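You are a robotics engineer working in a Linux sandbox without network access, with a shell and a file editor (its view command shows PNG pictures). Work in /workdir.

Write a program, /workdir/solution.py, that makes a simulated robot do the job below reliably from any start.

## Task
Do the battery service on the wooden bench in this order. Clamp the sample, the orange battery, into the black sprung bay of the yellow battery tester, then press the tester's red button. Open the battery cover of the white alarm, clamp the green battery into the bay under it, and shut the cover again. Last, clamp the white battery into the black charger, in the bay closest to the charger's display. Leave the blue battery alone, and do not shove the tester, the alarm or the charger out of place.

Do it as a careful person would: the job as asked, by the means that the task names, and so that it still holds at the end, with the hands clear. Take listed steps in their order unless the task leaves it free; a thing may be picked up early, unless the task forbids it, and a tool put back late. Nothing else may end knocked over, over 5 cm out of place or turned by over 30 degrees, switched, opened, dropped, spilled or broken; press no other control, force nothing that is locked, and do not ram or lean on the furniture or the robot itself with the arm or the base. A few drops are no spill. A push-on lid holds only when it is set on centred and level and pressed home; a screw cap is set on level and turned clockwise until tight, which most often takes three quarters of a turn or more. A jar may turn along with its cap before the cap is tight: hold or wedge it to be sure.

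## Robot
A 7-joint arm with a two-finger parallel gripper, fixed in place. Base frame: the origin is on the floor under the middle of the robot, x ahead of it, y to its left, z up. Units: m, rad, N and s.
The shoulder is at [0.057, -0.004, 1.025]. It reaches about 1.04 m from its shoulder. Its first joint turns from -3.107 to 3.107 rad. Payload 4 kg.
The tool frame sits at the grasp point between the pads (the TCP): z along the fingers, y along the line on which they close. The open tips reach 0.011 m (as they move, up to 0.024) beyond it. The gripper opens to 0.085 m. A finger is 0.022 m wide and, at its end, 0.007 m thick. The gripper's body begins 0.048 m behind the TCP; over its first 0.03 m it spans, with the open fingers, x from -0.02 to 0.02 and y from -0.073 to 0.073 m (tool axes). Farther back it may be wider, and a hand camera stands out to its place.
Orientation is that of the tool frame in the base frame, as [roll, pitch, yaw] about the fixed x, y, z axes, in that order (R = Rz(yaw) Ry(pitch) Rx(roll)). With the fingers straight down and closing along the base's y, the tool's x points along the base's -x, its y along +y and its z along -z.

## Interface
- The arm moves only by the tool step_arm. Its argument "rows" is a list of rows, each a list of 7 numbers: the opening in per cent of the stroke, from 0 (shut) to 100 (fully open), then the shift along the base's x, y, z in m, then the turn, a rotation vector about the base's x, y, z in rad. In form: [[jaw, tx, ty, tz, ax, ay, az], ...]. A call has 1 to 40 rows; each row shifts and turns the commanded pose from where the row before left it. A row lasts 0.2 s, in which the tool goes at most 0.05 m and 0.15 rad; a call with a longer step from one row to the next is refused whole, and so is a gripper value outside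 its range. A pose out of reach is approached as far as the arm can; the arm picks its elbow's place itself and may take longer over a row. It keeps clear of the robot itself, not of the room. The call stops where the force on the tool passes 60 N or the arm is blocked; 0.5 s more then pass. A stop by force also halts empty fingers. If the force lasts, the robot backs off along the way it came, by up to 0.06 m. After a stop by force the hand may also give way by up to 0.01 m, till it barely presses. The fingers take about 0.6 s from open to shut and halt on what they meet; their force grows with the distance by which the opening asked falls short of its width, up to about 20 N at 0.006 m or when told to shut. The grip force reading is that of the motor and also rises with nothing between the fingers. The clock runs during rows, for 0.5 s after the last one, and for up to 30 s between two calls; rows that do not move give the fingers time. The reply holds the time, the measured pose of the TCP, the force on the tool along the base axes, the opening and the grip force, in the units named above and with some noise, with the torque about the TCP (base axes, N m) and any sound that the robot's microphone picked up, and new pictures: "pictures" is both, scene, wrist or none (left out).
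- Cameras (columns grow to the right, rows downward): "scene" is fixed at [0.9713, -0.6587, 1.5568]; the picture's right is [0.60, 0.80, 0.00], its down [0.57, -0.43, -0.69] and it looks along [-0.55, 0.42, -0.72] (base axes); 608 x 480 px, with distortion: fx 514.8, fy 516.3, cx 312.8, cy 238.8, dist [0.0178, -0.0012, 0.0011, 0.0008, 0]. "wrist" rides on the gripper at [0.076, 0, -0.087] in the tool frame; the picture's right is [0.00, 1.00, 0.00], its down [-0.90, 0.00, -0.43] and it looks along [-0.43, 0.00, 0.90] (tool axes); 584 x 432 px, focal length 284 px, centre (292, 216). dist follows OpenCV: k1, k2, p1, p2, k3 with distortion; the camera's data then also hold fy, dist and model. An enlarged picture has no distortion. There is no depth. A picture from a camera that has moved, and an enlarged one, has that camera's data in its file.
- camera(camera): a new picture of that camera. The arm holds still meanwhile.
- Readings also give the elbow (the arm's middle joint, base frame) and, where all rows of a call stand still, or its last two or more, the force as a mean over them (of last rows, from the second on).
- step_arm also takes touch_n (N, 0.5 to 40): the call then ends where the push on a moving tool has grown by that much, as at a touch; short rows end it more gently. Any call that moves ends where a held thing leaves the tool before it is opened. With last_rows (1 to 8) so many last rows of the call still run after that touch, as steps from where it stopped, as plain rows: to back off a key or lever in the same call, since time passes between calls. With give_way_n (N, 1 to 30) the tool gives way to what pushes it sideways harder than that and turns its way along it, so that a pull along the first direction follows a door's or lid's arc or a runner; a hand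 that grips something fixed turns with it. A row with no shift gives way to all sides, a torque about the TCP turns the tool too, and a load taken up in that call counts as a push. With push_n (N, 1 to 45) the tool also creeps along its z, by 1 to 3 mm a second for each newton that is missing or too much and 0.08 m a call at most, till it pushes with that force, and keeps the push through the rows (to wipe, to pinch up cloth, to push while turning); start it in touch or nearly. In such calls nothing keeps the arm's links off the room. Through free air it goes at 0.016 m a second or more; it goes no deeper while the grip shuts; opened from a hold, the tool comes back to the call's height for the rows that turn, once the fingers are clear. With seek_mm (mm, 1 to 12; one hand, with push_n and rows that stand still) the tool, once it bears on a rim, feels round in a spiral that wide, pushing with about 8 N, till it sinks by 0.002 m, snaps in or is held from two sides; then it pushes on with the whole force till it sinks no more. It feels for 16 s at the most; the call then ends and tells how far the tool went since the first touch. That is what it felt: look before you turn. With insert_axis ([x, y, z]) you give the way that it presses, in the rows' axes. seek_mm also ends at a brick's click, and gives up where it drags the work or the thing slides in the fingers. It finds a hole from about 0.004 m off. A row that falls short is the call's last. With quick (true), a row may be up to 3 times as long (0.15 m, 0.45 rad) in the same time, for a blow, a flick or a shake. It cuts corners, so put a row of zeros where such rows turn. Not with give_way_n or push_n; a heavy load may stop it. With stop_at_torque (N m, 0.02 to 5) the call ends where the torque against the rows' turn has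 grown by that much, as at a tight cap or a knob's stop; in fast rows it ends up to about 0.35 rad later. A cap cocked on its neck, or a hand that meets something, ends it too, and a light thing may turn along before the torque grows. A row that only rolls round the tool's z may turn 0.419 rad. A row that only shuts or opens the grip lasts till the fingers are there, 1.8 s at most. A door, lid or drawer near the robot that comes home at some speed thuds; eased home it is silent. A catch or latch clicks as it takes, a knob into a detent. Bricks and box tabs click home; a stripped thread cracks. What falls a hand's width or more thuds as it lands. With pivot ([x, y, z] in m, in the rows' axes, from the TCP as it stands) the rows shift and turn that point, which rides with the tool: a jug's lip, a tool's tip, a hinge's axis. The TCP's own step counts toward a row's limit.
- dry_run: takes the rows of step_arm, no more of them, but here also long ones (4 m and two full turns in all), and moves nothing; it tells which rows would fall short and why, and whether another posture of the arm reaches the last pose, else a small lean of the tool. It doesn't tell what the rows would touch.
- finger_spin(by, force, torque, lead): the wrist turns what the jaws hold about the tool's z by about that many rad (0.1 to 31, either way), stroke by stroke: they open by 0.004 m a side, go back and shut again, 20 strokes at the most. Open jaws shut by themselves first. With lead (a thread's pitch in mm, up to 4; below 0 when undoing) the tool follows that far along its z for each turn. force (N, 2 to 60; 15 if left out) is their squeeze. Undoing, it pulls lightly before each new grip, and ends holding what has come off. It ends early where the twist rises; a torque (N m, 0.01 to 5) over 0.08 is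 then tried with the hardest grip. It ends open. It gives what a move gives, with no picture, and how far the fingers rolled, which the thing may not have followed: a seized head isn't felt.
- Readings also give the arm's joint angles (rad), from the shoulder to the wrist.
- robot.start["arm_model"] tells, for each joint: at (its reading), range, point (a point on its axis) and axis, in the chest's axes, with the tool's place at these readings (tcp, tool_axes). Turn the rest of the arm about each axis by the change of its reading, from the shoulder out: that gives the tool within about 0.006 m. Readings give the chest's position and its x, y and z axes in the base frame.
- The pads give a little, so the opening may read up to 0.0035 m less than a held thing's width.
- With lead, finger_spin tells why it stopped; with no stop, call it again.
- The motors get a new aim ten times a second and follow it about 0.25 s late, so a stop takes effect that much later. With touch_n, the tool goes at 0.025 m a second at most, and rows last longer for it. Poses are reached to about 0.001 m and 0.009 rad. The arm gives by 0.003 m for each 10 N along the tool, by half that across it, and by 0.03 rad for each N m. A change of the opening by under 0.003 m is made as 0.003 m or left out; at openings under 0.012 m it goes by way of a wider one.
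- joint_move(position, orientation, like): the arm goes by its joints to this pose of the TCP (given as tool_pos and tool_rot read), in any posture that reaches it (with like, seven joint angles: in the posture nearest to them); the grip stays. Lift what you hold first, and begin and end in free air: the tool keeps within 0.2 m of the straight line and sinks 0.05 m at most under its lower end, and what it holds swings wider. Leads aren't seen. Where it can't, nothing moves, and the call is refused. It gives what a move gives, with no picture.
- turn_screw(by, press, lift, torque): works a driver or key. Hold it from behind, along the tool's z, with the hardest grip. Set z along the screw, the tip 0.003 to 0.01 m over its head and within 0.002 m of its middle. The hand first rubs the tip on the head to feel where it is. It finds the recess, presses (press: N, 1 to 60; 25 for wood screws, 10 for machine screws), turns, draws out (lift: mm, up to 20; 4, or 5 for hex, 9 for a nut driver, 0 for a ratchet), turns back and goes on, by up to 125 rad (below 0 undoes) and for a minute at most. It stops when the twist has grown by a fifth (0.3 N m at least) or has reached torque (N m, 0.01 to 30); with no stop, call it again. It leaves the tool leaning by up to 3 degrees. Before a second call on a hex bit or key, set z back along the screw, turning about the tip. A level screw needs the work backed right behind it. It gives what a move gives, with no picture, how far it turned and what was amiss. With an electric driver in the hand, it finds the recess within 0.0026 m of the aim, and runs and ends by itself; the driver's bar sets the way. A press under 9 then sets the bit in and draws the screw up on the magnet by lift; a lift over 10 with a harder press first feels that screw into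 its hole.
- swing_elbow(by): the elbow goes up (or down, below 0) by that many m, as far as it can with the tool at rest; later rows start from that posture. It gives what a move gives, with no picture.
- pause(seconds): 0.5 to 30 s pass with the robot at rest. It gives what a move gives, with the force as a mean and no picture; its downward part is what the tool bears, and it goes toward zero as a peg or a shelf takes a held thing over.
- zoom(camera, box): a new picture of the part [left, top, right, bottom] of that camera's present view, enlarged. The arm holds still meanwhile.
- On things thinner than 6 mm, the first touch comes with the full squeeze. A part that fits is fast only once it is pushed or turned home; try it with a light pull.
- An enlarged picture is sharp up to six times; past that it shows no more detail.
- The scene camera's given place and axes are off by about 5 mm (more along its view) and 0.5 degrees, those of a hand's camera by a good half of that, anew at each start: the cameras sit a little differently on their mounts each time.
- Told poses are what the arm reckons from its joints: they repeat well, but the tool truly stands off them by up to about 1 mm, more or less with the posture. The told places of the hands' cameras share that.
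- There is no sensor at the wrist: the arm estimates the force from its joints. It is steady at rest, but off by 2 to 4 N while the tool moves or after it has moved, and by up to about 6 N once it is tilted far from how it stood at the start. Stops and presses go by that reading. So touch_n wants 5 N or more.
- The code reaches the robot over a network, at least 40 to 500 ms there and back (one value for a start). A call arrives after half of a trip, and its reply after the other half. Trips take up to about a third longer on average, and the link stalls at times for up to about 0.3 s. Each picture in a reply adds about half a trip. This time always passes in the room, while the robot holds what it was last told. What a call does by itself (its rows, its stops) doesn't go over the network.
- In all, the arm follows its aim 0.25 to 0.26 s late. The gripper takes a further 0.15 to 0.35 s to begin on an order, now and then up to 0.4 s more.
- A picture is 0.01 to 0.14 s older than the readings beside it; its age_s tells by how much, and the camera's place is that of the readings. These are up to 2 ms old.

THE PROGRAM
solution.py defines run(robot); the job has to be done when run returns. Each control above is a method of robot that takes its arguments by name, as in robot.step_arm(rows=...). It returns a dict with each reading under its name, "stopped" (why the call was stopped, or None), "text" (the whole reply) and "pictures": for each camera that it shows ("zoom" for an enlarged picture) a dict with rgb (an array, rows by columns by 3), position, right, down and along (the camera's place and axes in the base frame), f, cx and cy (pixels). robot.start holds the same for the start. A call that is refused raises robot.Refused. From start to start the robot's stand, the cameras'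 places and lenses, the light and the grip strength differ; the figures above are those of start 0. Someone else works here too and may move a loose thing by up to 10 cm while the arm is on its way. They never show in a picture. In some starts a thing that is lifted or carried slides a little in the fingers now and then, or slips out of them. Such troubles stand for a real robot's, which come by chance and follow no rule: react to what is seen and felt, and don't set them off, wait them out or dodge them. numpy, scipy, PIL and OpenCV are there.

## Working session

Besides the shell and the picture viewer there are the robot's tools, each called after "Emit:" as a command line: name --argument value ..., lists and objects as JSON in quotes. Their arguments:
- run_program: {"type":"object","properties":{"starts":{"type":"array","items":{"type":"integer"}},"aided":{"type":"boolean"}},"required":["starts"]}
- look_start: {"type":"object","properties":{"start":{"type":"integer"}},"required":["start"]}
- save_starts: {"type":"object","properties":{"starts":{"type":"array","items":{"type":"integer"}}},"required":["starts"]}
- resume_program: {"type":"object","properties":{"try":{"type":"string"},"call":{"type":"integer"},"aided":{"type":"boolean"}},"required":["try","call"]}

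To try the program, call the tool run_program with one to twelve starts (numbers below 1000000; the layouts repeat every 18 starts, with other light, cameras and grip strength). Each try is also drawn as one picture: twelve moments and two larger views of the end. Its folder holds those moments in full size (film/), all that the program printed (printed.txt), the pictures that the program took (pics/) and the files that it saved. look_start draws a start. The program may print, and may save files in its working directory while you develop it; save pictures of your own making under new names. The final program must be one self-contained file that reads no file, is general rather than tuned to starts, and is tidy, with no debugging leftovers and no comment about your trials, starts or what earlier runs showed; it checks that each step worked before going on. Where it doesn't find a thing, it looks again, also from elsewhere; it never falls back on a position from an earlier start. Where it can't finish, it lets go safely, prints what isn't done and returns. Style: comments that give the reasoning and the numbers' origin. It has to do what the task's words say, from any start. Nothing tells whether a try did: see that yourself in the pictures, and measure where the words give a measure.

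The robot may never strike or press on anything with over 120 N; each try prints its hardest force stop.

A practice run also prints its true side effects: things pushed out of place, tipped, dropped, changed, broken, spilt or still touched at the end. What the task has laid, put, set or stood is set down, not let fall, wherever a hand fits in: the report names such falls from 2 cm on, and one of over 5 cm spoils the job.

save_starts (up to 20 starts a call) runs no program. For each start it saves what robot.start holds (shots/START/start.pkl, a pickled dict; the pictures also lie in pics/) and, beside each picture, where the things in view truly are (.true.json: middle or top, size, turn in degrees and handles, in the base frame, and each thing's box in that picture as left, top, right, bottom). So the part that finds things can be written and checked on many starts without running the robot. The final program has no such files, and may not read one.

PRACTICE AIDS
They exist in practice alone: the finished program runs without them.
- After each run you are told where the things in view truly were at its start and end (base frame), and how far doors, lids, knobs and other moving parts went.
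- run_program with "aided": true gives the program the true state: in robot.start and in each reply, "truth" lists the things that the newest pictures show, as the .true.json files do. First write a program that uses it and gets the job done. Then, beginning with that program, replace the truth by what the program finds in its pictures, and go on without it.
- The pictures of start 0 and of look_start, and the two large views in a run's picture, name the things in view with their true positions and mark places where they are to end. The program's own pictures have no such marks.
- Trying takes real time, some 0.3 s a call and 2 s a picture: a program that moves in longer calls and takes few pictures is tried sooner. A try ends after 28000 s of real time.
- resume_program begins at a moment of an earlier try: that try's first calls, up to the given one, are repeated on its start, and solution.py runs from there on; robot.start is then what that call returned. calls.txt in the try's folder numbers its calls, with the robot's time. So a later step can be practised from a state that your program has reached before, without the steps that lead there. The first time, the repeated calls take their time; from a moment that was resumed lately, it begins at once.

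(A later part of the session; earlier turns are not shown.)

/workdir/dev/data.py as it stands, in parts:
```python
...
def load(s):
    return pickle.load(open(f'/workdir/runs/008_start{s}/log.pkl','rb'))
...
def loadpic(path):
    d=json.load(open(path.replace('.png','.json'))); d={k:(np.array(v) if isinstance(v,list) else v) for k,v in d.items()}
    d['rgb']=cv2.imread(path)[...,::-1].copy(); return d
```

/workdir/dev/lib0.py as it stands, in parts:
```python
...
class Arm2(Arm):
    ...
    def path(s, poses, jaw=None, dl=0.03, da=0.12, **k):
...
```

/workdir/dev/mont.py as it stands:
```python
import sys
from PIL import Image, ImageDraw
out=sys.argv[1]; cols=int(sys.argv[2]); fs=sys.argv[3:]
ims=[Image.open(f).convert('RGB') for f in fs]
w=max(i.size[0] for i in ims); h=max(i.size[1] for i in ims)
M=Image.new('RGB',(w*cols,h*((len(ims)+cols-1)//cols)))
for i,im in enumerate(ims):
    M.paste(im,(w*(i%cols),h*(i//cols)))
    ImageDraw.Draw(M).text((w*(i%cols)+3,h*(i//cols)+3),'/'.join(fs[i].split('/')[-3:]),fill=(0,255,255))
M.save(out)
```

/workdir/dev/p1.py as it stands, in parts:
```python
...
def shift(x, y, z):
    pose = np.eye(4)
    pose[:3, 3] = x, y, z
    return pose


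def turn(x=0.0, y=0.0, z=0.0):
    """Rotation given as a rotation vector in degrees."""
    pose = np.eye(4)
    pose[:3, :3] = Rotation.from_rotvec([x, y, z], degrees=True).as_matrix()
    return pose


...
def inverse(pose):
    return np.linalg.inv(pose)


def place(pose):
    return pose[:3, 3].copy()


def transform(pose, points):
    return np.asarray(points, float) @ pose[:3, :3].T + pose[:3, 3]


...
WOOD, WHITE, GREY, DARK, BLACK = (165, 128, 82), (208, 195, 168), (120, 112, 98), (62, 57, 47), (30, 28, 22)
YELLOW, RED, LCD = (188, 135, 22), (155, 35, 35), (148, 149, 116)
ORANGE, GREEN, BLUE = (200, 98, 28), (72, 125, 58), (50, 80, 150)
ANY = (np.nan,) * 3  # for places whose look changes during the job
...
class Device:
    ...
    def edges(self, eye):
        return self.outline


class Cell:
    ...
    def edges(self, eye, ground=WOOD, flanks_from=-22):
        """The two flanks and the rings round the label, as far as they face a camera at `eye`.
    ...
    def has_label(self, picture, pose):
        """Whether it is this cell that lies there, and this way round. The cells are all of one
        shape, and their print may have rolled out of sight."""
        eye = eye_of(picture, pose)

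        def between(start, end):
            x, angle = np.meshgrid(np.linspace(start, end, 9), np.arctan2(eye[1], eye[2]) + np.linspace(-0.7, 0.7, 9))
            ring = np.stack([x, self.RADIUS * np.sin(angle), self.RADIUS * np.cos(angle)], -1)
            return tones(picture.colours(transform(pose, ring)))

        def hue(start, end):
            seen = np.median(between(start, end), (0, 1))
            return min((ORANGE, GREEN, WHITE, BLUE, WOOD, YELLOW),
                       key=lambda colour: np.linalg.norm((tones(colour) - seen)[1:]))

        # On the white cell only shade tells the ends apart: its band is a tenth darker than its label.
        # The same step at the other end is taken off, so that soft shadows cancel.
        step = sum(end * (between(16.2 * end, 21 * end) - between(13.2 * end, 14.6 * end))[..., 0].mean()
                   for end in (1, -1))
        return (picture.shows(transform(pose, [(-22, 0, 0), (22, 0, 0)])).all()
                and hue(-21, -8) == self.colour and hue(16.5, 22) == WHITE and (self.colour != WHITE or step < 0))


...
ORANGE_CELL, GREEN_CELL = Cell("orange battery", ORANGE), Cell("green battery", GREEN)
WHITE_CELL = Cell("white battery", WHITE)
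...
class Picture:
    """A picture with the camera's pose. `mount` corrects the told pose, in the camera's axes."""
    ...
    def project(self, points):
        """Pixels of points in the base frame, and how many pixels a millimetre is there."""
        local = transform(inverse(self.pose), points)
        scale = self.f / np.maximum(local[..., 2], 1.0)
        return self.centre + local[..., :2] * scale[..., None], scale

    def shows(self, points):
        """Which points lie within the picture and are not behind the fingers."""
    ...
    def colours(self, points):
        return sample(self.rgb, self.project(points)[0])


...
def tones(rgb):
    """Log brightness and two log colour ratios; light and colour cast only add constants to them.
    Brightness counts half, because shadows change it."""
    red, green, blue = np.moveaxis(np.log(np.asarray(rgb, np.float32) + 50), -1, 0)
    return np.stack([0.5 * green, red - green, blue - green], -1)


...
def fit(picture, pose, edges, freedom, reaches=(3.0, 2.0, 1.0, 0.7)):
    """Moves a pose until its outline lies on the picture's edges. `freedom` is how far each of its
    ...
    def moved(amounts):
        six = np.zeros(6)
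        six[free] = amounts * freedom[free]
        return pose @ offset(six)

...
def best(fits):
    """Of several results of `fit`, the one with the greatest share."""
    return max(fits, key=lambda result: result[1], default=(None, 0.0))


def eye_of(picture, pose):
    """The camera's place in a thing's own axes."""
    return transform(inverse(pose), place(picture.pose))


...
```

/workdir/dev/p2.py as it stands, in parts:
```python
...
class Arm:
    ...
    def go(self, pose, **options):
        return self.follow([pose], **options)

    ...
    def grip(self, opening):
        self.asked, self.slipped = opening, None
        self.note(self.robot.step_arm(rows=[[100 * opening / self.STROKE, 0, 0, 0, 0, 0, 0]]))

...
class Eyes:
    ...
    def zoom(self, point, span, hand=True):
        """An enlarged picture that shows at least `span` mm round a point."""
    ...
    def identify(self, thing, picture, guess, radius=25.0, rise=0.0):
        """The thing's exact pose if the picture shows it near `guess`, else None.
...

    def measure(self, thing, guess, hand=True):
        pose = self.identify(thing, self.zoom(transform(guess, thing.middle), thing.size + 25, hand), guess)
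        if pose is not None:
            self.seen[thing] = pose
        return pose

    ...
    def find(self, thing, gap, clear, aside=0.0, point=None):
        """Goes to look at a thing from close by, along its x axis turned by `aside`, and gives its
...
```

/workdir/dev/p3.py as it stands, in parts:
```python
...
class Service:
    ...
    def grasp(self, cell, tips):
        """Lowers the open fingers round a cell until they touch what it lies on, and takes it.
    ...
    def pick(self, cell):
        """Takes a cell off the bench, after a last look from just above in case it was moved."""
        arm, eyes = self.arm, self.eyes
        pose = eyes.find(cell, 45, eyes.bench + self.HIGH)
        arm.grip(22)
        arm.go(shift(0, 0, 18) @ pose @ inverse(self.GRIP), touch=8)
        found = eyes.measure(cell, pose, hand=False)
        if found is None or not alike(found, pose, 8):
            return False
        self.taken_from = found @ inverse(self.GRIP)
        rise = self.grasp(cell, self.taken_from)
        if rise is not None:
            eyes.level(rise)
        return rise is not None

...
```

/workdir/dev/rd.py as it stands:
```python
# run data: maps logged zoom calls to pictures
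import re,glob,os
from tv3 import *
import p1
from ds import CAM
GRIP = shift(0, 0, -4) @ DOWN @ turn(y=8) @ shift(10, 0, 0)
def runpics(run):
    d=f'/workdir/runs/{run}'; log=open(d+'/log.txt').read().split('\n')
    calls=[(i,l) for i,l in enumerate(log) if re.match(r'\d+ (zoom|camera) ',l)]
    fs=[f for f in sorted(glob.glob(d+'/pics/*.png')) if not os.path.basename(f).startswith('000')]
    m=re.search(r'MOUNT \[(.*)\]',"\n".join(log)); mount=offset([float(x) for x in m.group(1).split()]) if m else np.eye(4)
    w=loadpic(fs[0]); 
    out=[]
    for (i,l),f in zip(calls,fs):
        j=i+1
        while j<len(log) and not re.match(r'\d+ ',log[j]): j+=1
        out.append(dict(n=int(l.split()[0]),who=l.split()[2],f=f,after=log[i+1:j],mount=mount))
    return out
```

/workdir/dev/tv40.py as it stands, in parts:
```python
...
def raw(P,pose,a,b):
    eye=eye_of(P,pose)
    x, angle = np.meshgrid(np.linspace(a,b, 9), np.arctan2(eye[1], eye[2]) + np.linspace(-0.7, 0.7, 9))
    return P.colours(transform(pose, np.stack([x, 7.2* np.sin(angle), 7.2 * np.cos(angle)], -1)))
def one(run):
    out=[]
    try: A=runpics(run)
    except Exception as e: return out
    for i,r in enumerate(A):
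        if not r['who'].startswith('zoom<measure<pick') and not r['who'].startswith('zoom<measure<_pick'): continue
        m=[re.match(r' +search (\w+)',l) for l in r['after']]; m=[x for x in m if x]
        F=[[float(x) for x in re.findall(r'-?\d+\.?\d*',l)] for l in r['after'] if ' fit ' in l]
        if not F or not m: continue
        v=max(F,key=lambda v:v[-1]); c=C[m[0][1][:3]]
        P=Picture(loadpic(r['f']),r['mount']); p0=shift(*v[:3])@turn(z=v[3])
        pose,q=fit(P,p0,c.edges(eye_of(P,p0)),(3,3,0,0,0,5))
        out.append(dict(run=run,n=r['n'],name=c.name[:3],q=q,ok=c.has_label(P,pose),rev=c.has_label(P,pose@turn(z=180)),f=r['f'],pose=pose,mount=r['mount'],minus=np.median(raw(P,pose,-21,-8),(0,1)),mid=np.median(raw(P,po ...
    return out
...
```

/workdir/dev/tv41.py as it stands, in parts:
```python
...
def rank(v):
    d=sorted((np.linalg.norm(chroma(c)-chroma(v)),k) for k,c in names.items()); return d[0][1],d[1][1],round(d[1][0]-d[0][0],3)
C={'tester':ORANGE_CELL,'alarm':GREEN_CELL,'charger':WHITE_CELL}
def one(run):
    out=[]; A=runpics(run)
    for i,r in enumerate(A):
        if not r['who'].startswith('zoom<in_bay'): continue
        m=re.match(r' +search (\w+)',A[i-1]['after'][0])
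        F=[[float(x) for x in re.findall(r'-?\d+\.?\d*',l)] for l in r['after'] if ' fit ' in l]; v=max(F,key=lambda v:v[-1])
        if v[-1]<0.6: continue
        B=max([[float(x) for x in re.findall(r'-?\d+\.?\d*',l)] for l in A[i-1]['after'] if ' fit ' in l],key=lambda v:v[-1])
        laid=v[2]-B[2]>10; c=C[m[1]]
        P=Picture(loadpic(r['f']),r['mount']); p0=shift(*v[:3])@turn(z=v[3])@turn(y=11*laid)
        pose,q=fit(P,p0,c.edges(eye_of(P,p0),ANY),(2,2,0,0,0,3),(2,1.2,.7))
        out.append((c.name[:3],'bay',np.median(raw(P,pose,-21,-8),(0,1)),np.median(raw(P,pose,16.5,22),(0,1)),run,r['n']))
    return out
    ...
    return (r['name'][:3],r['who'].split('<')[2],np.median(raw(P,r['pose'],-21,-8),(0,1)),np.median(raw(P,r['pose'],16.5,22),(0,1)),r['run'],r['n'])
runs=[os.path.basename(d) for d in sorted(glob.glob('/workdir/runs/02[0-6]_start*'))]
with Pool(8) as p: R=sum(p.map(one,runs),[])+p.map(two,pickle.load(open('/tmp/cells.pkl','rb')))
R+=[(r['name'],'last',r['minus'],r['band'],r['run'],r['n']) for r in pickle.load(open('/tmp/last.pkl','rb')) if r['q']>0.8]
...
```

```bash
cd /workdir/dev; cat show.py | head -20; python show.py 3 023_start24:83,99 020_start21:63 021_start202:20 022_start64021:20 023_start27:19; grep -A6 "^20 zoom" ../runs/021_start202/log.txt ../runs/022_start64021/log.txt ../runs/021_start101/log.txt ../runs/021_start505/log.txt| cut -c1-150 | head -30
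```

```text
from rd import *
import sys,subprocess
fs=[]
for a in sys.argv[2:]:
    run,ns=a.split(':'); A={r['n']:r for r in runpics(run)}
    fs+=[A[int(n)]['f'] for n in ns.split(',')]
subprocess.run(['python','mont.py','/tmp/a.png',sys.argv[1]]+fs)
../runs/021_start202/log.txt:20 zoom zoom<measure<scan<survey
../runs/021_start202/log.txt-      search green battery [(0.55, 772.0, -46.0, 857.0, 50)]
../runs/021_start202/log.txt-      fit [770.9 -45.5 857. ] 47.8 0.55
../runs/021_start202/log.txt-      search white battery [(0.59, 343.0, -433.0, 857.0, 0), (0.5, 659.0, -49.0, 857.0, 50), (0.46, 465.0, -75.0, 857.0, 
../runs/021_start202/log.txt-21 zoom zoom<measure<scan<survey
../runs/021_start202/log.txt-      search white battery [(0.53, 331.0, -423.0, 857.0, 70)]
../runs/021_start202/log.txt-      fit [ 332.6 -424.7  857. ] 71.9 0.23
--
../runs/022_start64021/log.txt:20 zoom zoom<measure<scan<survey
../runs/022_start64021/log.txt-      search green battery [(0.54, 771.0, -46.0, 857.0, 50)]
../runs/022_start64021/log.txt-      fit [770.4 -46.1 857.2] 48.6 0.57
../runs/022_start64021/log.txt-      search white battery [(0.54, 661.0, -51.0, 857.0, 50), (0.48, 697.0, -99.0, 857.0, -120), (0.45, 465.0, -75.0, 85
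../runs/022_start64021/log.txt-21 zoom zoom<measure<scan<survey
../runs/022_start64021/log.txt-      search white battery [(0.5, 660.0, -50.0, 857.0, 50)]
../runs/022_start64021/log.txt-      fit [657.  -51.1 857.2] 45.2 0.36
--
../runs/021_start101/log.txt:20 zoom zoom<measure<scan<survey
../runs/021_start101/log.txt-      search green battery [(0.54, 771.0, -47.0, 857.0, 50)]
../runs/021_start101/log.txt-      fit [769.9 -46.1 857.1] 48.1 0.53
../runs/021_start101/log.txt-      search white battery [(0.57, 339.0, -428.0, 857.0, 0), (0.51, 658.0, -50.0, 857.0, 50), (0.46, 464.0, -74.0, 857.0,
../runs/021_start101/log.txt-21 zoom zoom<measure<scan<survey
../runs/021_start101/log.txt-      search white battery [(0.54, 337.0, -433.0, 857.0, 0)]
../runs/021_start101/log.txt-      fit [ 336.9 -432.   857.1] -0.8 0.18
--
../runs/021_start505/log.txt:20 zoom zoom<measure<scan<survey
../runs/021_start505/log.txt-      search green battery [(0.54, 769.0, -47.0, 857.0, 50)]
../runs/021_start505/log.txt-      fit [769.1 -46.9 856.7] 48.0 0.57
../runs/021_start505/log.txt-      search white battery [(0.59, 333.0, -431.0, 857.0, 0), (0.56, 655.0, -54.0, 857.0, 60), (0.52, 697.0, -97.0, 857.0,
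../runs/021_start505/log.txt-21 zoom zoom<measure<scan<survey
../runs/021_start505/log.txt-      search white battery [(0.57, 330.0, -436.0, 857.0, 180)]
```

View /tmp/a.png

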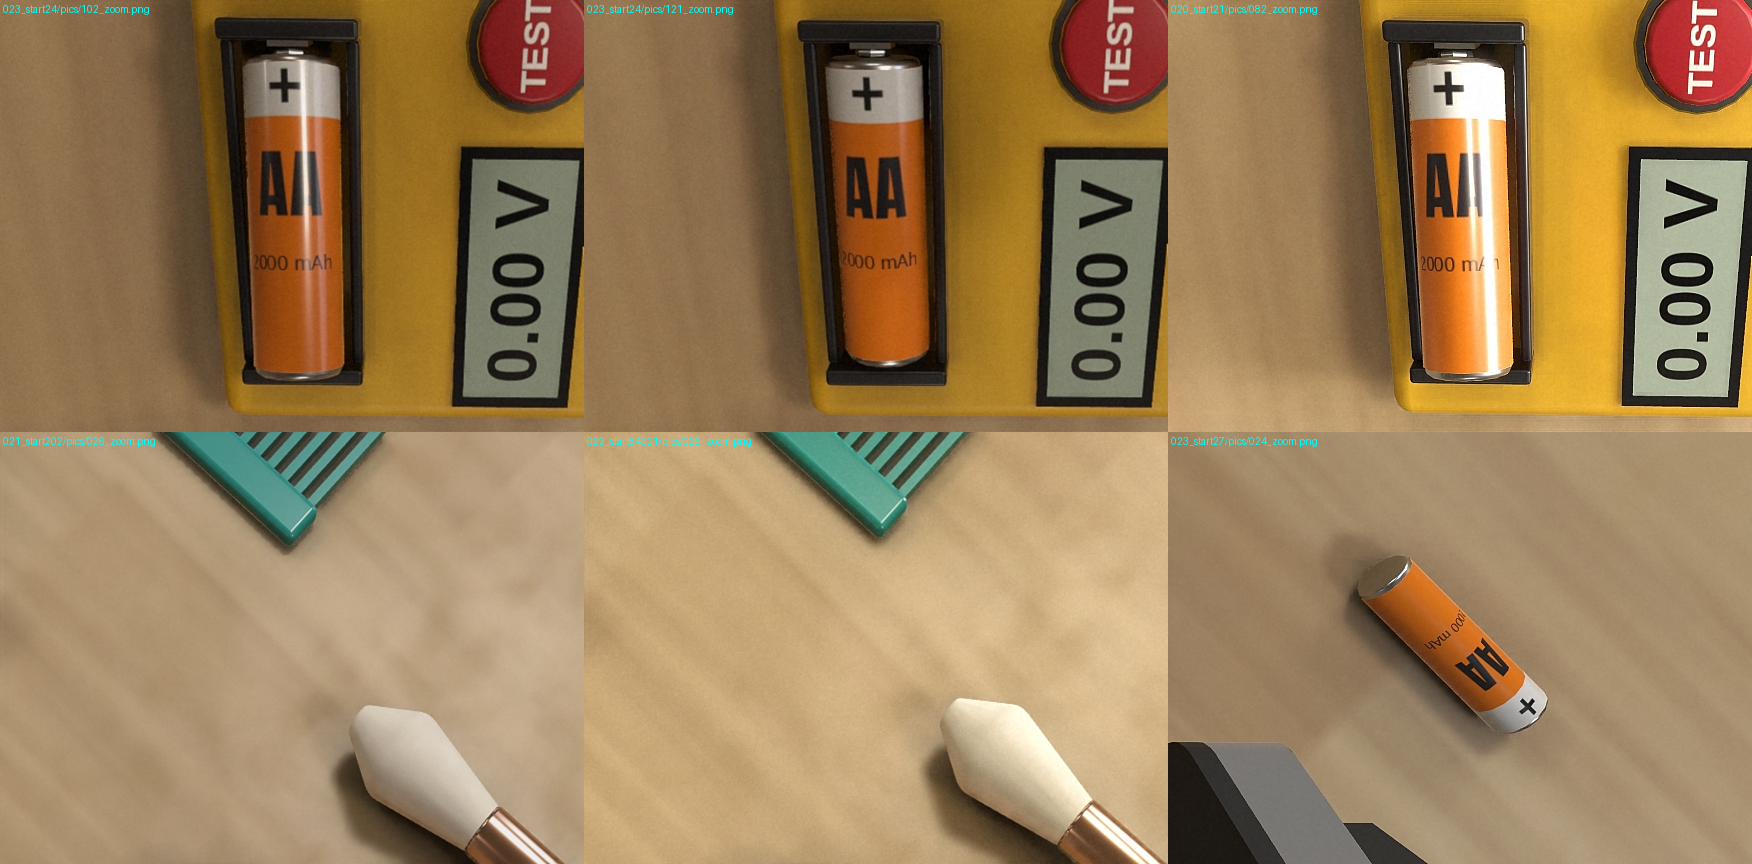

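```bash
cd /workdir/dev; grep -B7 -A5 "^99 zoom" ../runs/023_start24/log.txt | cut -c1-150; cat > tv42.py <<'EOF'
from rd import *
from tv40 import raw
run='023_start24'; A=runpics(run); ims=[]
for i,r in enumerate(A):
    if r['n'] not in (83,99): continue
    F=[[float(x) for x in re.findall(r'-?\d+\.?\d*',l)] for l in r['after'] if ' fit ' in l]; v=max(F,key=lambda v:v[-1])
    B=max([[float(x) for x in re.findall(r'-?\d+\.?\d*',l)] for l in A[i-1]['after'] if ' fit ' in l],key=lambda v:v[-1])
    laid=v[2]-B[2]>10; c=ORANGE_CELL
    P=Picture(loadpic(r['f']),r['mount']); p0=shift(*v[:3])@turn(z=v[3])@turn(y=11*laid)
    pose,q=fit(P,p0,c.edges(eye_of(P,p0),ANY),(2,2,0,0,0,3),(2,1.2,.7))
    print(v,q,place(pose)); print(raw(P,pose,16.5,22).round().astype(int)[::2,::2].tolist())
    im=np.ascontiguousarray(P.rgb[...,::-1].astype(np.uint8)); eye=eye_of(P,pose)
    for a,b in ((16.5,22),(-21,-8)):
        x, angle = np.meshgrid(np.linspace(a,b, 9), np.arctan2(eye[1], eye[2]) + np.linspace(-0.7, 0.7, 9))
        for p in P.project(transform(pose, np.stack([x, 7.2* np.sin(angle), 7.2 * np.cos(angle)], -1)))[0].reshape(-1,2): cv2.circle(im,tuple(int(t) for t in p),1,(0,255,0),-1)
    ims.append(im)
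cv2.imwrite('/tmp/a.png',np.hstack(ims))
EOF
python tv42.py
```

```text
@seated True
97 step_arm<travel<find t204 [ 539.4 -113.1  909.8] F [1.7 0.8 0. ] w1.9 q [-0.9  1.5  1.2  0.5] e1.35 
98 zoom zoom<measure<find<in_bay
      search tester [(0.71, 557.0, -68.0, 865.0, 40)]
      fit [554.5 -69.7 865.2] 43.9 1.0
      fit [554.5 -69.7 865.2] 43.9 1.0
      ERR tester [-0.5  0.3 -0.8] -0.1
99 zoom zoom<in_bay<g<fit_cell
      fit [554.5 -70.  872.4] 44.3 0.96
      fit [551.8 -72.7 872.4] 44.0 0.61
      fit [551.  -73.5 872.4] 44.2 0.68
@bay -0.2 -0.3 0.4 q0.96 T(1 1 7 t90)
100 step_arm<travel<find t206 [ 539.5 -112.   910.8] F [ 1.3  1.6 -0.2] w1.9 q [-0.9  1.5  1.2  0.5] e1.35 
[554.8, -70.8, 878.0, 44.7, 0.99] 0.5064935064935064 [553.91 -70.4  878.07]
[[[178, 88, 30], [185, 149, 127], [174, 163, 151], [178, 166, 157], [173, 162, 152]], [[184, 102, 54], [187, 153, 124], [183, 172, 160], [181, 171, 159], [179, 168, 156]], [[172, 87, 28], [176, 139, 112], [167, 156, 144], [170, 160, 149], [37, 33, 28]], [[153, 72, 16], [154, 119, 95], [147, 139, 125], [144, 134, 123], [23, 20, 16]], [[134, 64, 20], [135, 105, 84], [129, 119, 105], [129, 118, 104], [125, 114, 100]]]
[554.5, -70.0, 872.4, 44.3, 0.96] 0.6103896103896104 [553.11 -70.02 872.4 ]
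[[[173, 90, 38], [176, 93, 43], [176, 158, 145], [171, 166, 154], [172, 164, 155]], [[172, 86, 27], [174, 87, 29], [172, 155, 141], [167, 160, 148], [171, 162, 151]], [[170, 84, 19], [166, 81, 19], [168, 145, 127], [161, 153, 141], [159, 149, 137]], [[156, 74, 13], [154, 77, 16], [162, 137, 116], [152, 142, 129], [148, 138, 125]], [[136, 63, 14], [139, 69, 16], [141, 115, 95], [135, 124, 111], [131, 119, 109]]]
```

View /tmp/a.png

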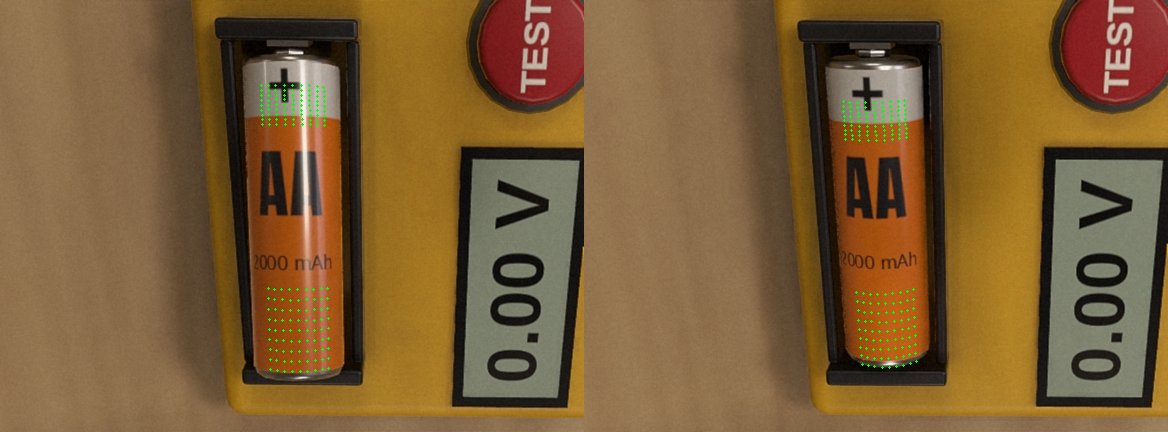

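```bash
cd /workdir/dev; sed -e 's/np.median(raw(\([^)]*\)),(0,1))/np.percentile(raw(\1),30,(0,1))/g' -e "s/out.append((c.name\[:3\],'bay'/q>0.75 and out.append((c.name[:3],'bay'/" -e "s/^R+=.*/R+=[(r['name'],'last',np.percentile(raw(P,r['pose'],-21,-8),30,(0,1)),np.percentile(raw(P,r['pose'],16.5,22),30,(0,1)),r['run'],r['n']) for r in pickle.load(open('\/tmp\/last.pkl','rb')) if r['q']>0.8 for P in [Picture(loadpic(r['f']),r['mount'])]]/" -e 's/round(d\[1\]\[0\]-d\[0\]\[0\],3)/float(round(d[1][0]-d[0][0],3))/' tv41.py > tv43.py; python tv43.py | cut -c1-220
```

```text
('gre', 'bay') 67 minus [(('g', 'w', 0.031), [68.0, 97.0, 61.0], '020_start21', 166), (('g', 'w', 0.077), [52.0, 83.0, 50.0], '022_start23005', 153)]
('gre', 'bay') 67 band [(('w', 'd', 0.072), [142.0, 129.0, 106.0], '021_start606', 143), (('w', 'd', 0.072), [146.0, 132.0, 109.0], '021_start606', 158)]
('gre', 'find') 35 minus [(('g', 'w', 0.109), [67.0, 119.0, 70.0], '021_start505', 113), (('g', 'w', 0.114), [56.0, 101.0, 58.0], '021_start303', 120)]
('gre', 'find') 35 band [(('w', 'd', 0.054), [142.0, 126.0, 102.0], '021_start606', 116), (('w', 'd', 0.093), [164.0, 148.0, 130.0], '023_start26', 145)]
('gre', 'last') 59 minus [(('g', 'w', 0.082), [31.0, 49.0, 29.0], '026_start38', 185), (('g', 'w', 0.095), [50.0, 85.0, 51.0], '025_start36', 190)]
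('gre', 'last') 59 band [(('w', 'd', 0.062), [152.0, 137.0, 111.0], '021_start606', 119), (('w', 'd', 0.073), [136.0, 118.0, 103.0], '015_start19', 116)]
('gre', 'pick') 34 minus [(('g', 'w', 0.096), [53.0, 83.0, 47.0], '022_start23005', 115), (('g', 'w', 0.1), [49.0, 85.0, 50.0], '021_start505', 116)]
('gre', 'pick') 34 band [(('w', 'd', 0.062), [152.0, 137.0, 111.0], '021_start606', 119), (('w', 'd', 0.098), [165.0, 150.0, 133.0], '023_start26', 148)]
('gre', 'scan') 42 minus [(('b', 'g', 0.009), [53.0, 131.0, 121.0], '021_start202', 20), (('b', 'g', 0.016), [54.0, 127.0, 120.0], '021_start101', 20)]
('gre', 'scan') 42 band [(('g', 'w', 0.008), [39.0, 59.0, 43.0], '021_start202', 20), (('d', 'w', 0.018), [107.0, 88.0, 66.0], '022_start23005', 20)]
('ora', 'bay') 43 minus [(('o', 'y', 0.059), [215.0, 115.0, 25.0], '026_start25', 108), (('o', 'y', 0.065), [143.0, 77.0, 21.0], '023_start27', 85)]
('ora', 'bay') 43 band [(('w', 'd', 0.054), [117.0, 101.0, 85.0], '022_start8881', 64), (('w', 'd', 0.069), [162.0, 147.0, 121.0], '021_start606', 83)]
('ora', 'find') 34 minus [(('o', 'y', 0.048), [231.0, 127.0, 29.0], '023_start25', 62), (('o', 'y', 0.056), [200.0, 109.0, 25.0], '023_start25', 64)]
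('ora', 'find') 34 band [(('w', 'd', 0.058), [144.0, 130.0, 105.0], '021_start606', 39), (('w', 'd', 0.099), [157.0, 143.0, 127.0], '022_start8881', 37)]
('ora', 'last') 78 minus [(('o', 'y', 0.063), [154.0, 81.0, 29.0], '025_start36', 99), (('o', 'y', 0.069), [147.0, 76.0, 28.0], '025_start36', 43)]
('ora', 'last') 78 band [(('w', 'd', 0.062), [132.0, 118.0, 96.0], '021_start606', 42), (('w', 'd', 0.071), [128.0, 110.0, 97.0], '015_start19', 39)]
('ora', 'pick') 33 minus [(('o', 'y', 0.07), [150.0, 78.0, 29.0], '021_start505', 40), (('o', 'y', 0.08), [138.0, 71.0, 23.0], '022_start900003', 39)]
('ora', 'pick') 33 band [(('w', 'd', 0.062), [132.0, 118.0, 96.0], '021_start606', 42), (('w', 'd', 0.093), [156.0, 140.0, 124.0], '023_start26', 72)]
('ora', 'scan') 33 minus [(('o', 'y', 0.016), [214.0, 125.0, 32.0], '023_start26', 42), (('o', 'y', 0.066), [162.0, 85.0, 30.0], '020_start21', 20)]
('ora', 'scan') 33 band [(('o', 'y', 0.055), [237.0, 129.0, 37.0], '023_start26', 42), (('w', 'd', 0.025), [147.0, 126.0, 99.0], '023_start27', 19)]
('whi', 'bay') 57 minus [(('w', 'd', 0.076), [181.0, 163.0, 137.0], '021_start606', 219), (('w', 'd', 0.077), [183.0, 166.0, 138.0], '021_start606', 203)]
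('whi', 'bay') 57 band [(('w', 'd', 0.069), [151.0, 136.0, 112.0], '021_start606', 219), (('w', 'd', 0.072), [161.0, 145.0, 121.0], '021_start606', 203)]
('whi', 'find') 53 minus [(('b', 'w', 0.234), [54.0, 92.0, 148.0], '023_start25', 267), (('b', 'w', 0.236), [57.0, 102.0, 161.0], '023_start25', 275)]
('whi', 'find') 53 band [(('b', 'w', 0.263), [37.0, 70.0, 115.0], '023_start25', 267), (('b', 'w', 0.265), [44.0, 81.0, 135.0], '023_start25', 275)]
('whi', 'last') 53 minus [(('w', 'd', 0.058), [128.0, 115.0, 93.0], '021_start606', 180), (('w', 'd', 0.062), [108.0, 91.0, 81.0], '015_start19', 178)]
('whi', 'last') 53 band [(('w', 'd', 0.067), [122.0, 104.0, 92.0], '015_start19', 178), (('w', 'd', 0.069), [136.0, 123.0, 101.0], '021_start606', 180)]
('whi', 'pick') 32 minus [(('w', 'd', 0.058), [128.0, 115.0, 93.0], '021_start606', 180), (('w', 'd', 0.092), [156.0, 140.0, 125.0], '023_start26', 236)]
('whi', 'pick') 32 band [(('w', 'd', 0.069), [136.0, 123.0, 101.0], '021_start606', 180), (('w', 'd', 0.084), [85.0, 77.0, 65.0], '023_start22', 250)]
('whi', 'scan') 40 minus [(('b', 'w', 0.142), [82.0, 117.0, 173.0], '023_start25', 265), (('b', 'w', 0.17), [63.0, 97.0, 145.0], '023_start25', 273)]
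('whi', 'scan') 40 band [(('d', 'w', 0.026), [77.0, 64.0, 46.0], '023_start27', 239), (('b', 'w', 0.262), [49.0, 92.0, 151.0], '023_start25', 265)]
```

```bash
cd /workdir/dev; cp p1.py p1_v5.py; cp p2.py p2_v5.py; cp p3.py p3_v5.py; python - <<'EOF'
s=open('p1.py').read()
old=s[s.index("            return tones(picture.colours(transform(pose, ring)))"):s.index("        return (picture.shows(transform(pose, [(-22")]
new='''            return picture.colours(transform(pose, ring))

        def hue(start, end):
            seen = np.percentile(between(start, end), 25, (0, 1)) + 1  # the darker samples are free of glare
            return min((ORANGE, GREEN, WHITE, BLUE, WOOD, YELLOW),
                       key=lambda colour: np.linalg.norm(np.divide(colour, sum(colour)) - seen / seen.sum()))

        def shade(start, end):
            return tones(between(start, end))[..., 0].mean()

        # On the white cell only shade tells the ends apart: its band is a tenth darker than its label.
        # The same step at the other end is taken off, so that soft shadows cancel.
        step = sum(end * (shade(16.2 * end, 21 * end) - shade(13.2 * end, 14.6 * end)) for end in (1, -1))
'''
s=s.replace(old,new); open('p1.py','w').write(s)
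s=open('p2.py').read()
s=s.replace('''    def measure(self, thing, guess, hand=True):
        pose = self.identify(thing, self.zoom(transform(guess, thing.middle), thing.size + 25, hand), guess)
''','''    def measure(self, thing, guess):
        pose = self.identify(thing, self.zoom(transform(guess, thing.middle), thing.size + 25), guess)
''')
open('p2.py','w').write(s)
s=open('p3.py').read()
old=s[s.index('        """Takes a cell off the bench, after'):s.index("        rise = self.grasp(cell, self.taken_from)")]
new='''        """Takes a cell off the bench, after a last look from just above in case it was moved.
        That look goes by the outline alone, since the fingers then shade the label."""
        arm, eyes = self.arm, self.eyes
        pose = eyes.find(cell, 45, eyes.bench + self.HIGH)
        arm.grip(22)
        arm.go(shift(0, 0, 18) @ pose @ inverse(self.GRIP), touch=8)
        picture = eyes.zoom(place(pose), cell.size + 25, hand=False)
        edges = cell.edges(eye_of(picture, pose))
        pose, share = best(fit(picture, pose @ shift(x, 0, 0), edges, (3, 3, 0, 0, 0, 5)) for x in (0, 4, -4, 8, -8))
        if share < eyes.SHARE:
            return False
        self.taken_from = pose @ inverse(self.GRIP)
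'''
s=s.replace(old,new); open('p3.py','w').write(s)
EOF
cat tv3.py | head -20
# first-fit share in last looks (from the guess)
for d in ../runs/02[4-6]_start*; do grep -A2 "zoom<measure<pick" $d/log.txt | grep " fit " | awk '{print $NF}'; done | sort -n | tr '\n' ' '; echo
python tv30.py; python tv40.py | cut -c1-120 | head -14
grep -n "UNWIND\|REFUSED" ../runs/026_start36/log.txt | cut -c1-200 | head -30
```

```text
from tv2 import *
def overlay(P,pose,ed,reach=1.0,k=2):
    im=cv2.resize(np.clip(P.rgb,0,255).astype(np.uint8),None,fx=k,fy=k,interpolation=cv2.INTER_CUBIC)
    px=P.project(transform(pose,ed.points))[0]; t,n,f=nearest_edges(P,pose,ed,reach)
    for a,b,o in zip(px,t,f):
        cv2.circle(im,tuple(np.round((a+0.5)*k*16-8).astype(int)),24,(0,255,255),-1,cv2.LINE_AA,4)
        if o: cv2.circle(im,tuple(np.round((b+0.5)*k*16-8).astype(int)),16,(255,0,0),-1,cv2.LINE_AA,4)
    return im
if __name__=='__main__':
  C={}
  for s in STARTS:
    T=bytag(load(s)); m,p=calib(T,['over_tester','tester0','tester1','tester2','tester3']); C[s]=m; m2,_=calib(T,['tester0','tester1','tester2','tester3'])
    print(s,six(m),six(m2),p-transform(truth(T['over'],'tester'),TESTER.middle))
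  pickle.dump(C,open('cal.pkl','wb'))
  T=bytag(load(3)); m=C[3]; out=[]
  for k in ('orange','green','white'):
    e=T[k+'_near']; P=pic(e,m,False); t=truth(e,k); b,q=fit(P,t,TH[k].edges(eye_of(P,t)),(3,3,0,0,0,4)); print(err(b,t),q)
    out.append(overlay(P,b,TH[k].edges(eye_of(P,b)))[200:700,200:1000])
  o2=[]
  for k in ('orange','green','white'):
0.82 0.82 0.82 0.87 0.88 0.9 0.91 0.91 0.94 0.94 0.94 0.94 0.94 0.94 0.95 0.95 0.95 0.95 0.95 0.96 0.96 0.96 0.96 0.97 0.97 0.97 0.97 0.97 0.97 0.97 0.97 0.97 0.97 0.97 0.97 0.97 0.97 0.97 0.97 0.97 0.97 0.97 0.97 0.97 0.97 0.97 0.97 0.97 0.97 0.98 0.98 0.99 0.99 0.99 0.99 0.99 1.0 1.0 1.0 1.0 1.0 1.0 1.0 1.0 1.0 1.0 
Counter({('alarm', True, True, True, False): 28, ('alarm', False, True, True, False): 28, ('charger', True, True, np.True_, np.False_): 27, ('tester', False, True, True, False): 26, ('charger', False, True, np.True_, np.False_): 25, ('tester', True, True, True, False): 24, ('tester', False, False, True, False): 2, ('tester', True, False, True, False): 2, ('tester', True, True, False, False): 2, ('charger', False, False, np.True_, np.False_): 1, ('tester', True, False, False, False): 1, ('tester', False, True, False, False): 1})
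Counter({('white', 'find', 'w', ''): 41, ('green', 'scan', 'g', ''): 37, ('green', 'find', 'g', ''): 35, ('orange', 'find', 'o', ''): 34, ('green', 'pick', 'g', ''): 34, ('white', 'scan', 'w', ''): 33, ('orange', 'pick', 'o', ''): 33, ('orange', 'scan', 'o', ''): 32, ('white', 'pick', 'w', ''): 28, ('white', 'find', '', 'w'): 10, ('white', 'scan', '', ''): 6, ('green', 'scan', '', ''): 5, ('white', 'pick', '', ''): 2, ('white', 'pick', '', 'w'): 2, ('white', 'find', '', ''): 2, ('white', 'scan', '', 'w'): 1, ('orange', 'scan', '', ''): 1})
199 190
014_start2 182 whi 0.7 False False [176. 171. 158.] [136. 129. 118.] [182. 175. 163.]
015_start10 182 whi 0.7 False False [150. 153. 144.] [126. 123. 114.] [161. 163. 156.]
015_start15 183 whi 0.7 False False [168. 158. 146.] [144. 135. 121.] [178. 167. 155.]
020_start17 194 whi 0.7 False False [144. 133. 121.] [118. 108.  99.] [157. 146. 134.]
020_start20 190 whi 0.68 False False [145. 136. 126.] [117. 110. 102.] [153. 144. 136.]
023_start22 229 whi 0.91 False True [165. 156. 140.] [101.  91.  77.] [167. 159. 147.]
023_start22 250 whi 0.95 False True [201. 192. 177.] [168. 159. 146.] [90. 81. 70.]
024_start30 123 whi 0.97 False True [158. 142. 126.] [130. 115. 100.] [176. 157. 139.]
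024_start31 116 whi 0.95 False True [141. 137. 131.] [112. 108. 101.] [150. 146. 139.]
ora [[79.0, 38.0, 9.0], [79.0, 39.0, 8.0], [81.0, 38.0, 8.0], [169.0, 90.0, 36.0], [175.0, 91.0, 32.0], [175.0, 94.0, 32
gre [[33.0, 57.0, 28.0], [37.0, 65.0, 35.0], [42.0, 66.0, 34.0], [59.0, 105.0, 59.0], [63.0, 104.0, 57.0], [72.0, 114.0,
whi [[122.0, 104.0, 93.0], [134.0, 124.0, 107.0], [132.0, 129.0, 115.0], [179.0, 176.0, 163.0], [195.0, 186.0, 173.0], [
2:@UNWIND
238:@UNWIND
240:78 joint_move REFUSED it found no way there; nothing moved
241:79 joint_move REFUSED it found no way there; nothing moved
242:80 joint_move REFUSED it found no way there; nothing moved
243:81 joint_move REFUSED it found no way there; nothing moved
244:82 joint_move REFUSED it found no way there; nothing moved
245:83 joint_move REFUSED it found no way there; nothing moved
246:84 joint_move REFUSED it found no way there; nothing moved
247:85 joint_move REFUSED it found no way there; nothing moved
252:@UNWIND
254:90 joint_move REFUSED it found no way there; nothing moved
255:91 joint_move REFUSED it found no way there; nothing moved
256:92 joint_move REFUSED it found no way there; nothing moved
257:93 joint_move REFUSED it found no way there; nothing moved
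258:94 joint_move REFUSED it found no way there; nothing moved
259:95 joint_move REFUSED it found no way there; nothing moved
260:96 joint_move REFUSED it found no way there; nothing moved
261:97 joint_move REFUSED it found no way there; nothing moved
```

```bash
cd /workdir/dev; cat > tv44.py <<'EOF'
from rd import *
import pickle,glob,os
from multiprocessing import Pool
from tv40 import raw
PAL=(ORANGE, GREEN, WHITE, BLUE, WOOD, YELLOW)
def chroma(c): c=np.asarray(c,float)+1; return c/c.sum(-1,keepdims=True)
def vote(v,col):
    d=np.linalg.norm(chroma(v)[...,None,:]-chroma(PAL),axis=-1); return round(float(np.mean(d.argmin(-1)==PAL.index(col))),2)
def rec(P,pose,c,tag,run,n,q): return (c.name[:3],tag,vote(raw(P,pose,-21,-8),c.colour),vote(raw(P,pose,16.5,22),WHITE),run[:3]+run[9:],n,round(q,2))
C={'tester':ORANGE_CELL,'alarm':GREEN_CELL,'charger':WHITE_CELL}; N={c.name[:3]:c for c in C.values()}
def one(run):
    out=[]; A=runpics(run)
    for i,r in enumerate(A):
        if not r['who'].startswith('zoom<in_bay'): continue
        m=re.match(r' +search (\w+)',A[i-1]['after'][0])
        F=[[float(x) for x in re.findall(r'-?\d+\.?\d*',l)] for l in r['after'] if ' fit ' in l]; v=max(F,key=lambda v:v[-1])
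        if v[-1]<0.75: continue
        B=max([[float(x) for x in re.findall(r'-?\d+\.?\d*',l)] for l in A[i-1]['after'] if ' fit ' in l],key=lambda v:v[-1])
        laid=v[2]-B[2]>10; c=C[m[1]]
        P=Picture(loadpic(r['f']),r['mount']); p0=shift(*v[:3])@turn(z=v[3])@turn(y=11*laid)
        pose,q=best(fit(P,p0@shift(x,0,0),c.edges(eye_of(P,p0),ANY),(2,2,0,0,0,3),(2,1.2,.7)) for x in (0,3,-3))
        out.append(rec(P,pose,c,'bay',run,r['n'],q))
    return out
def two(r):
    A={a['n']:a for a in runpics(r['run'])}; P=Picture(loadpic(r['f']),A[r['n']]['mount']); c=N[r['name'][:3]]
    q=fit(P,r['pose'],c.edges(eye_of(P,r['pose'])),(0,)*6)[1]
    return rec(P,r['pose'],c,r['who'].split('<')[2],r['run'],r['n'],q)
runs=[os.path.basename(d) for d in sorted(glob.glob('/workdir/runs/02[0-6]_start*'))]
with Pool(8) as p: R=sum(p.map(one,runs),[])+p.map(two,pickle.load(open('/tmp/cells.pkl','rb')))
for k in sorted({r[:2] for r in R}):
    v=sorted([r for r in R if r[:2]==k],key=lambda r:min(r[2:4]))
    print(k,len(v),[r[2:] for r in v if min(r[2:4])<0.8][:9], min(min(r[2:4]) for r in v if min(r[2:4])>=0.8))
EOF
python tv44.py; sed -n 222,240p ../runs/026_start36/log.txt | cut -c1-260; sed -n 248,253p ../runs/026_start36/log.txt | cut -c1-260;  sed -n 262,275p ../runs/026_start36/log.txt | cut -c1-260
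```

```text
('gre', 'bay') 68 [(0.7, 1.0, '022900003', 152, 0.71), (0.74, 0.98, '02021', 166, 0.82), (0.75, 1.0, '02223005', 153, 0.82)] 0.83
('gre', 'find') 35 [] 0.89
('gre', 'pick') 34 [] 0.81
('gre', 'scan') 42 [(0.04, 0.38, '021101', 20, 0.62), (0.52, 0.09, '02264021', 20, 0.61), (0.11, 0.64, '021505', 20, 0.56), (0.16, 0.15, '021202', 20, 0.52), (0.25, 0.54, '02223005', 20, 0.54), (0.56, 1.0, '02323', 165, 0.64), (0.59, 1.0, '02323', 170, 0.65), (0.78, 1.0, '02021', 21, 0.81), (0.78, 1.0, '0221008', 20, 0.7)] 0.84
('ora', 'bay') 71 [(0.56, 1.0, '02021', 63, 0.96), (0.56, 1.0, '02021', 85, 0.91), (0.56, 0.78, '021404', 66, 0.69), (0.56, 1.0, '021505', 63, 0.95), (0.56, 0.99, '02223005', 62, 0.9), (0.56, 1.0, '02264021', 64, 0.84), (0.58, 0.99, '022900003', 58, 0.81), (0.65, 0.89, '02018', 59, 0.7), (0.67, 0.78, '022719999', 66, 0.69)] 0.8
('ora', 'find') 34 [(0.56, 1.0, '021505', 37, 0.97), (0.57, 0.99, '02021', 36, 0.94), (0.58, 0.99, '02277777', 39, 0.97), (0.6, 1.0, '0221008', 32, 0.97), (0.62, 1.0, '02223005', 37, 0.97), (0.62, 1.0, '022345678', 32, 1.0), (0.63, 1.0, '021202', 37, 1.0), (0.69, 1.0, '02247112', 32, 0.99), (0.7, 1.0, '02264021', 37, 0.99)] 0.8
('ora', 'pick') 33 [] 0.84
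('ora', 'scan') 33 [(0.75, 0.36, '02326', 42, 0.62), (0.78, 1.0, '02323', 42, 0.99)] 0.89
('whi', 'bay') 60 [] 0.9
('whi', 'find') 53 [(0.56, 0.11, '02325', 267, 0.58), (0.56, 0.11, '02325', 275, 0.58)] 0.91
('whi', 'pick') 32 [] 0.89
('whi', 'scan') 40 [(0.59, 0.0, '02325', 261, 0.74), (0.6, 0.11, '02325', 265, 0.79), (0.56, 0.11, '02325', 269, 0.61), (0.56, 0.11, '02325', 277, 0.59), (0.59, 0.17, '02325', 273, 0.68), (1.0, 0.58, '02327', 239, 0.93)] 0.89
      fit [ 512.1 -144.7  865.6] 15.3 0.05
69 camera picture<find<_find<lay
      search tester [(0.35, 553.0, -73.0, 866.0, 40), (0.2, 519.0, -85.0, 866.0, -20), (0.13, 446.0, -125.0, 866.0, 0)]
70 step_arm<arc<travel t168 [ 468.9 -174.7  898.9] F [-0.4 -1.4  1.9] w14.5 q [-2.   1.9  1.1  1.6] e1.38 
71 zoom zoom<measure<find<_find
      search tester [(0.14, 502.0, -153.0, 866.0, 130)]
      fit [ 510.8 -138.4  865.6] 28.2 0.02
72 camera picture<find<_find<lay
      search tester [(0.39, 548.0, -74.0, 866.0, 50), (0.19, 514.0, -125.0, 866.0, 60), (0.13, 524.0, -74.0, 866.0, -60)]
73 step_arm<arc<travel t172 [ 487.  -170.   914.7] F [0.3 0.7 1. ] w14.5 q [-2.   1.4  1.5  1.1] e1.30 
74 zoom zoom<measure<find<_find
      search tester [(0.14, 504.0, -153.0, 866.0, 130)]
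      fit [ 511.  -141.6  865.6] 15.3 0.03
75 camera picture<find<_find<lay
      search tester [(0.36, 555.0, -75.0, 866.0, 40), (0.23, 522.0, -77.0, 866.0, -30), (0.18, 445.0, -199.0, 866.0, -140)]
76 step_arm<arc<travel t177 [ 486.1 -170.3 1133. ] F [-0.1  1.   0.9] w14.5 q [-2.   0.8  2.1  1. ] e1.35 out of reach, approached as far as the arm can: row 16 (row 16: joint 1, 6 at its end (1 is at the shoulder); short by 0.013 m and 0.0 rad)
@UNWIND
77 step_arm<unwind t178 [ 486.  -170.2 1132.7] F [-0.1  0.8  0.8] w14.5 q [-2.   0.8  2.1  1. ] e1.35 mean force: [-0.18, 0.96, 0.91]
78 joint_move REFUSED it found no way there; nothing moved
86 step_arm<arc<travel t179 [ 485.7 -169.1 1136.4] F [-0.6  1.7  0.2] w14.5 q [-2.   0.8  2.   1. ] e1.35 out of reach, approached as far as the arm can: row 1 (row 1: joint 1, 6 at its end (1 is at the shoulder); short by 0.009 m and 0.0 rad)
87 camera picture<lookouts<survey<find
      search tester [(0.38, 550.0, -73.0, 866.0, 50), (0.33, 289.0, -234.0, 866.0, 130), (0.29, 211.0, -252.0, 866.0, -160)]
88 step_arm<arc<travel t182 [ 484.6 -169.3 1140. ] F [-0.1  0.4  0.3] w14.5 q [-2.   0.8  2.1  1. ] e1.35 out of reach, approached as far as the arm can: row 1 (row 1: joint 1, 6 at its end (1 is at the shoulder); short by 0.005 m and 0.0 rad)
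@UNWIND
89 step_arm<unwind t183 [ 484.8 -169.1 1139.5] F [0.1 0.3 0.4] w14.5 q [-2.   0.8  2.1  1. ] e1.35 mean force: [0.04, 0.25, 0.45]
98 step_arm<arc<travel t188 [ 443.4   -3.7 1145.1] F [2.2 1.  0.5] w14.5 q [-0.9  1.7  1.3  0.5] e1.42 
99 camera picture<lookouts<survey<find
      search tester [(0.63, 550.0, -73.0, 866.0, 50), (0.23, 407.0, 16.0, 866.0, 20), (0.21, 331.0, -203.0, 866.0, 50)]
100 zoom zoom<measure<scan<survey
      search tester [(0.64, 550.0, -73.0, 866.0, 50)]
      fit [552.8 -72.2 865.6] 45.1 0.9
      fit [552.8 -72.2 865.6] 45.1 0.9
      ERR tester [-0.2 -0.2 -0.4] 0.1
101 step_arm<arc<travel t197 [ 540.  -115.4  894.6] F [0.8 0.3 0.1] w14.5 q [-1.   1.5  1.2  0.5] e1.33 
102 zoom zoom<measure<find<_find
      search tester [(0.64, 554.0, -69.0, 866.0, 40)]
      fit [552.9 -71.9 865.6] 44.7 0.89
      fit [552.9 -71.9 865.6] 44.7 0.89
      ERR tester [-0.1  0.1 -0.4] -0.3
```

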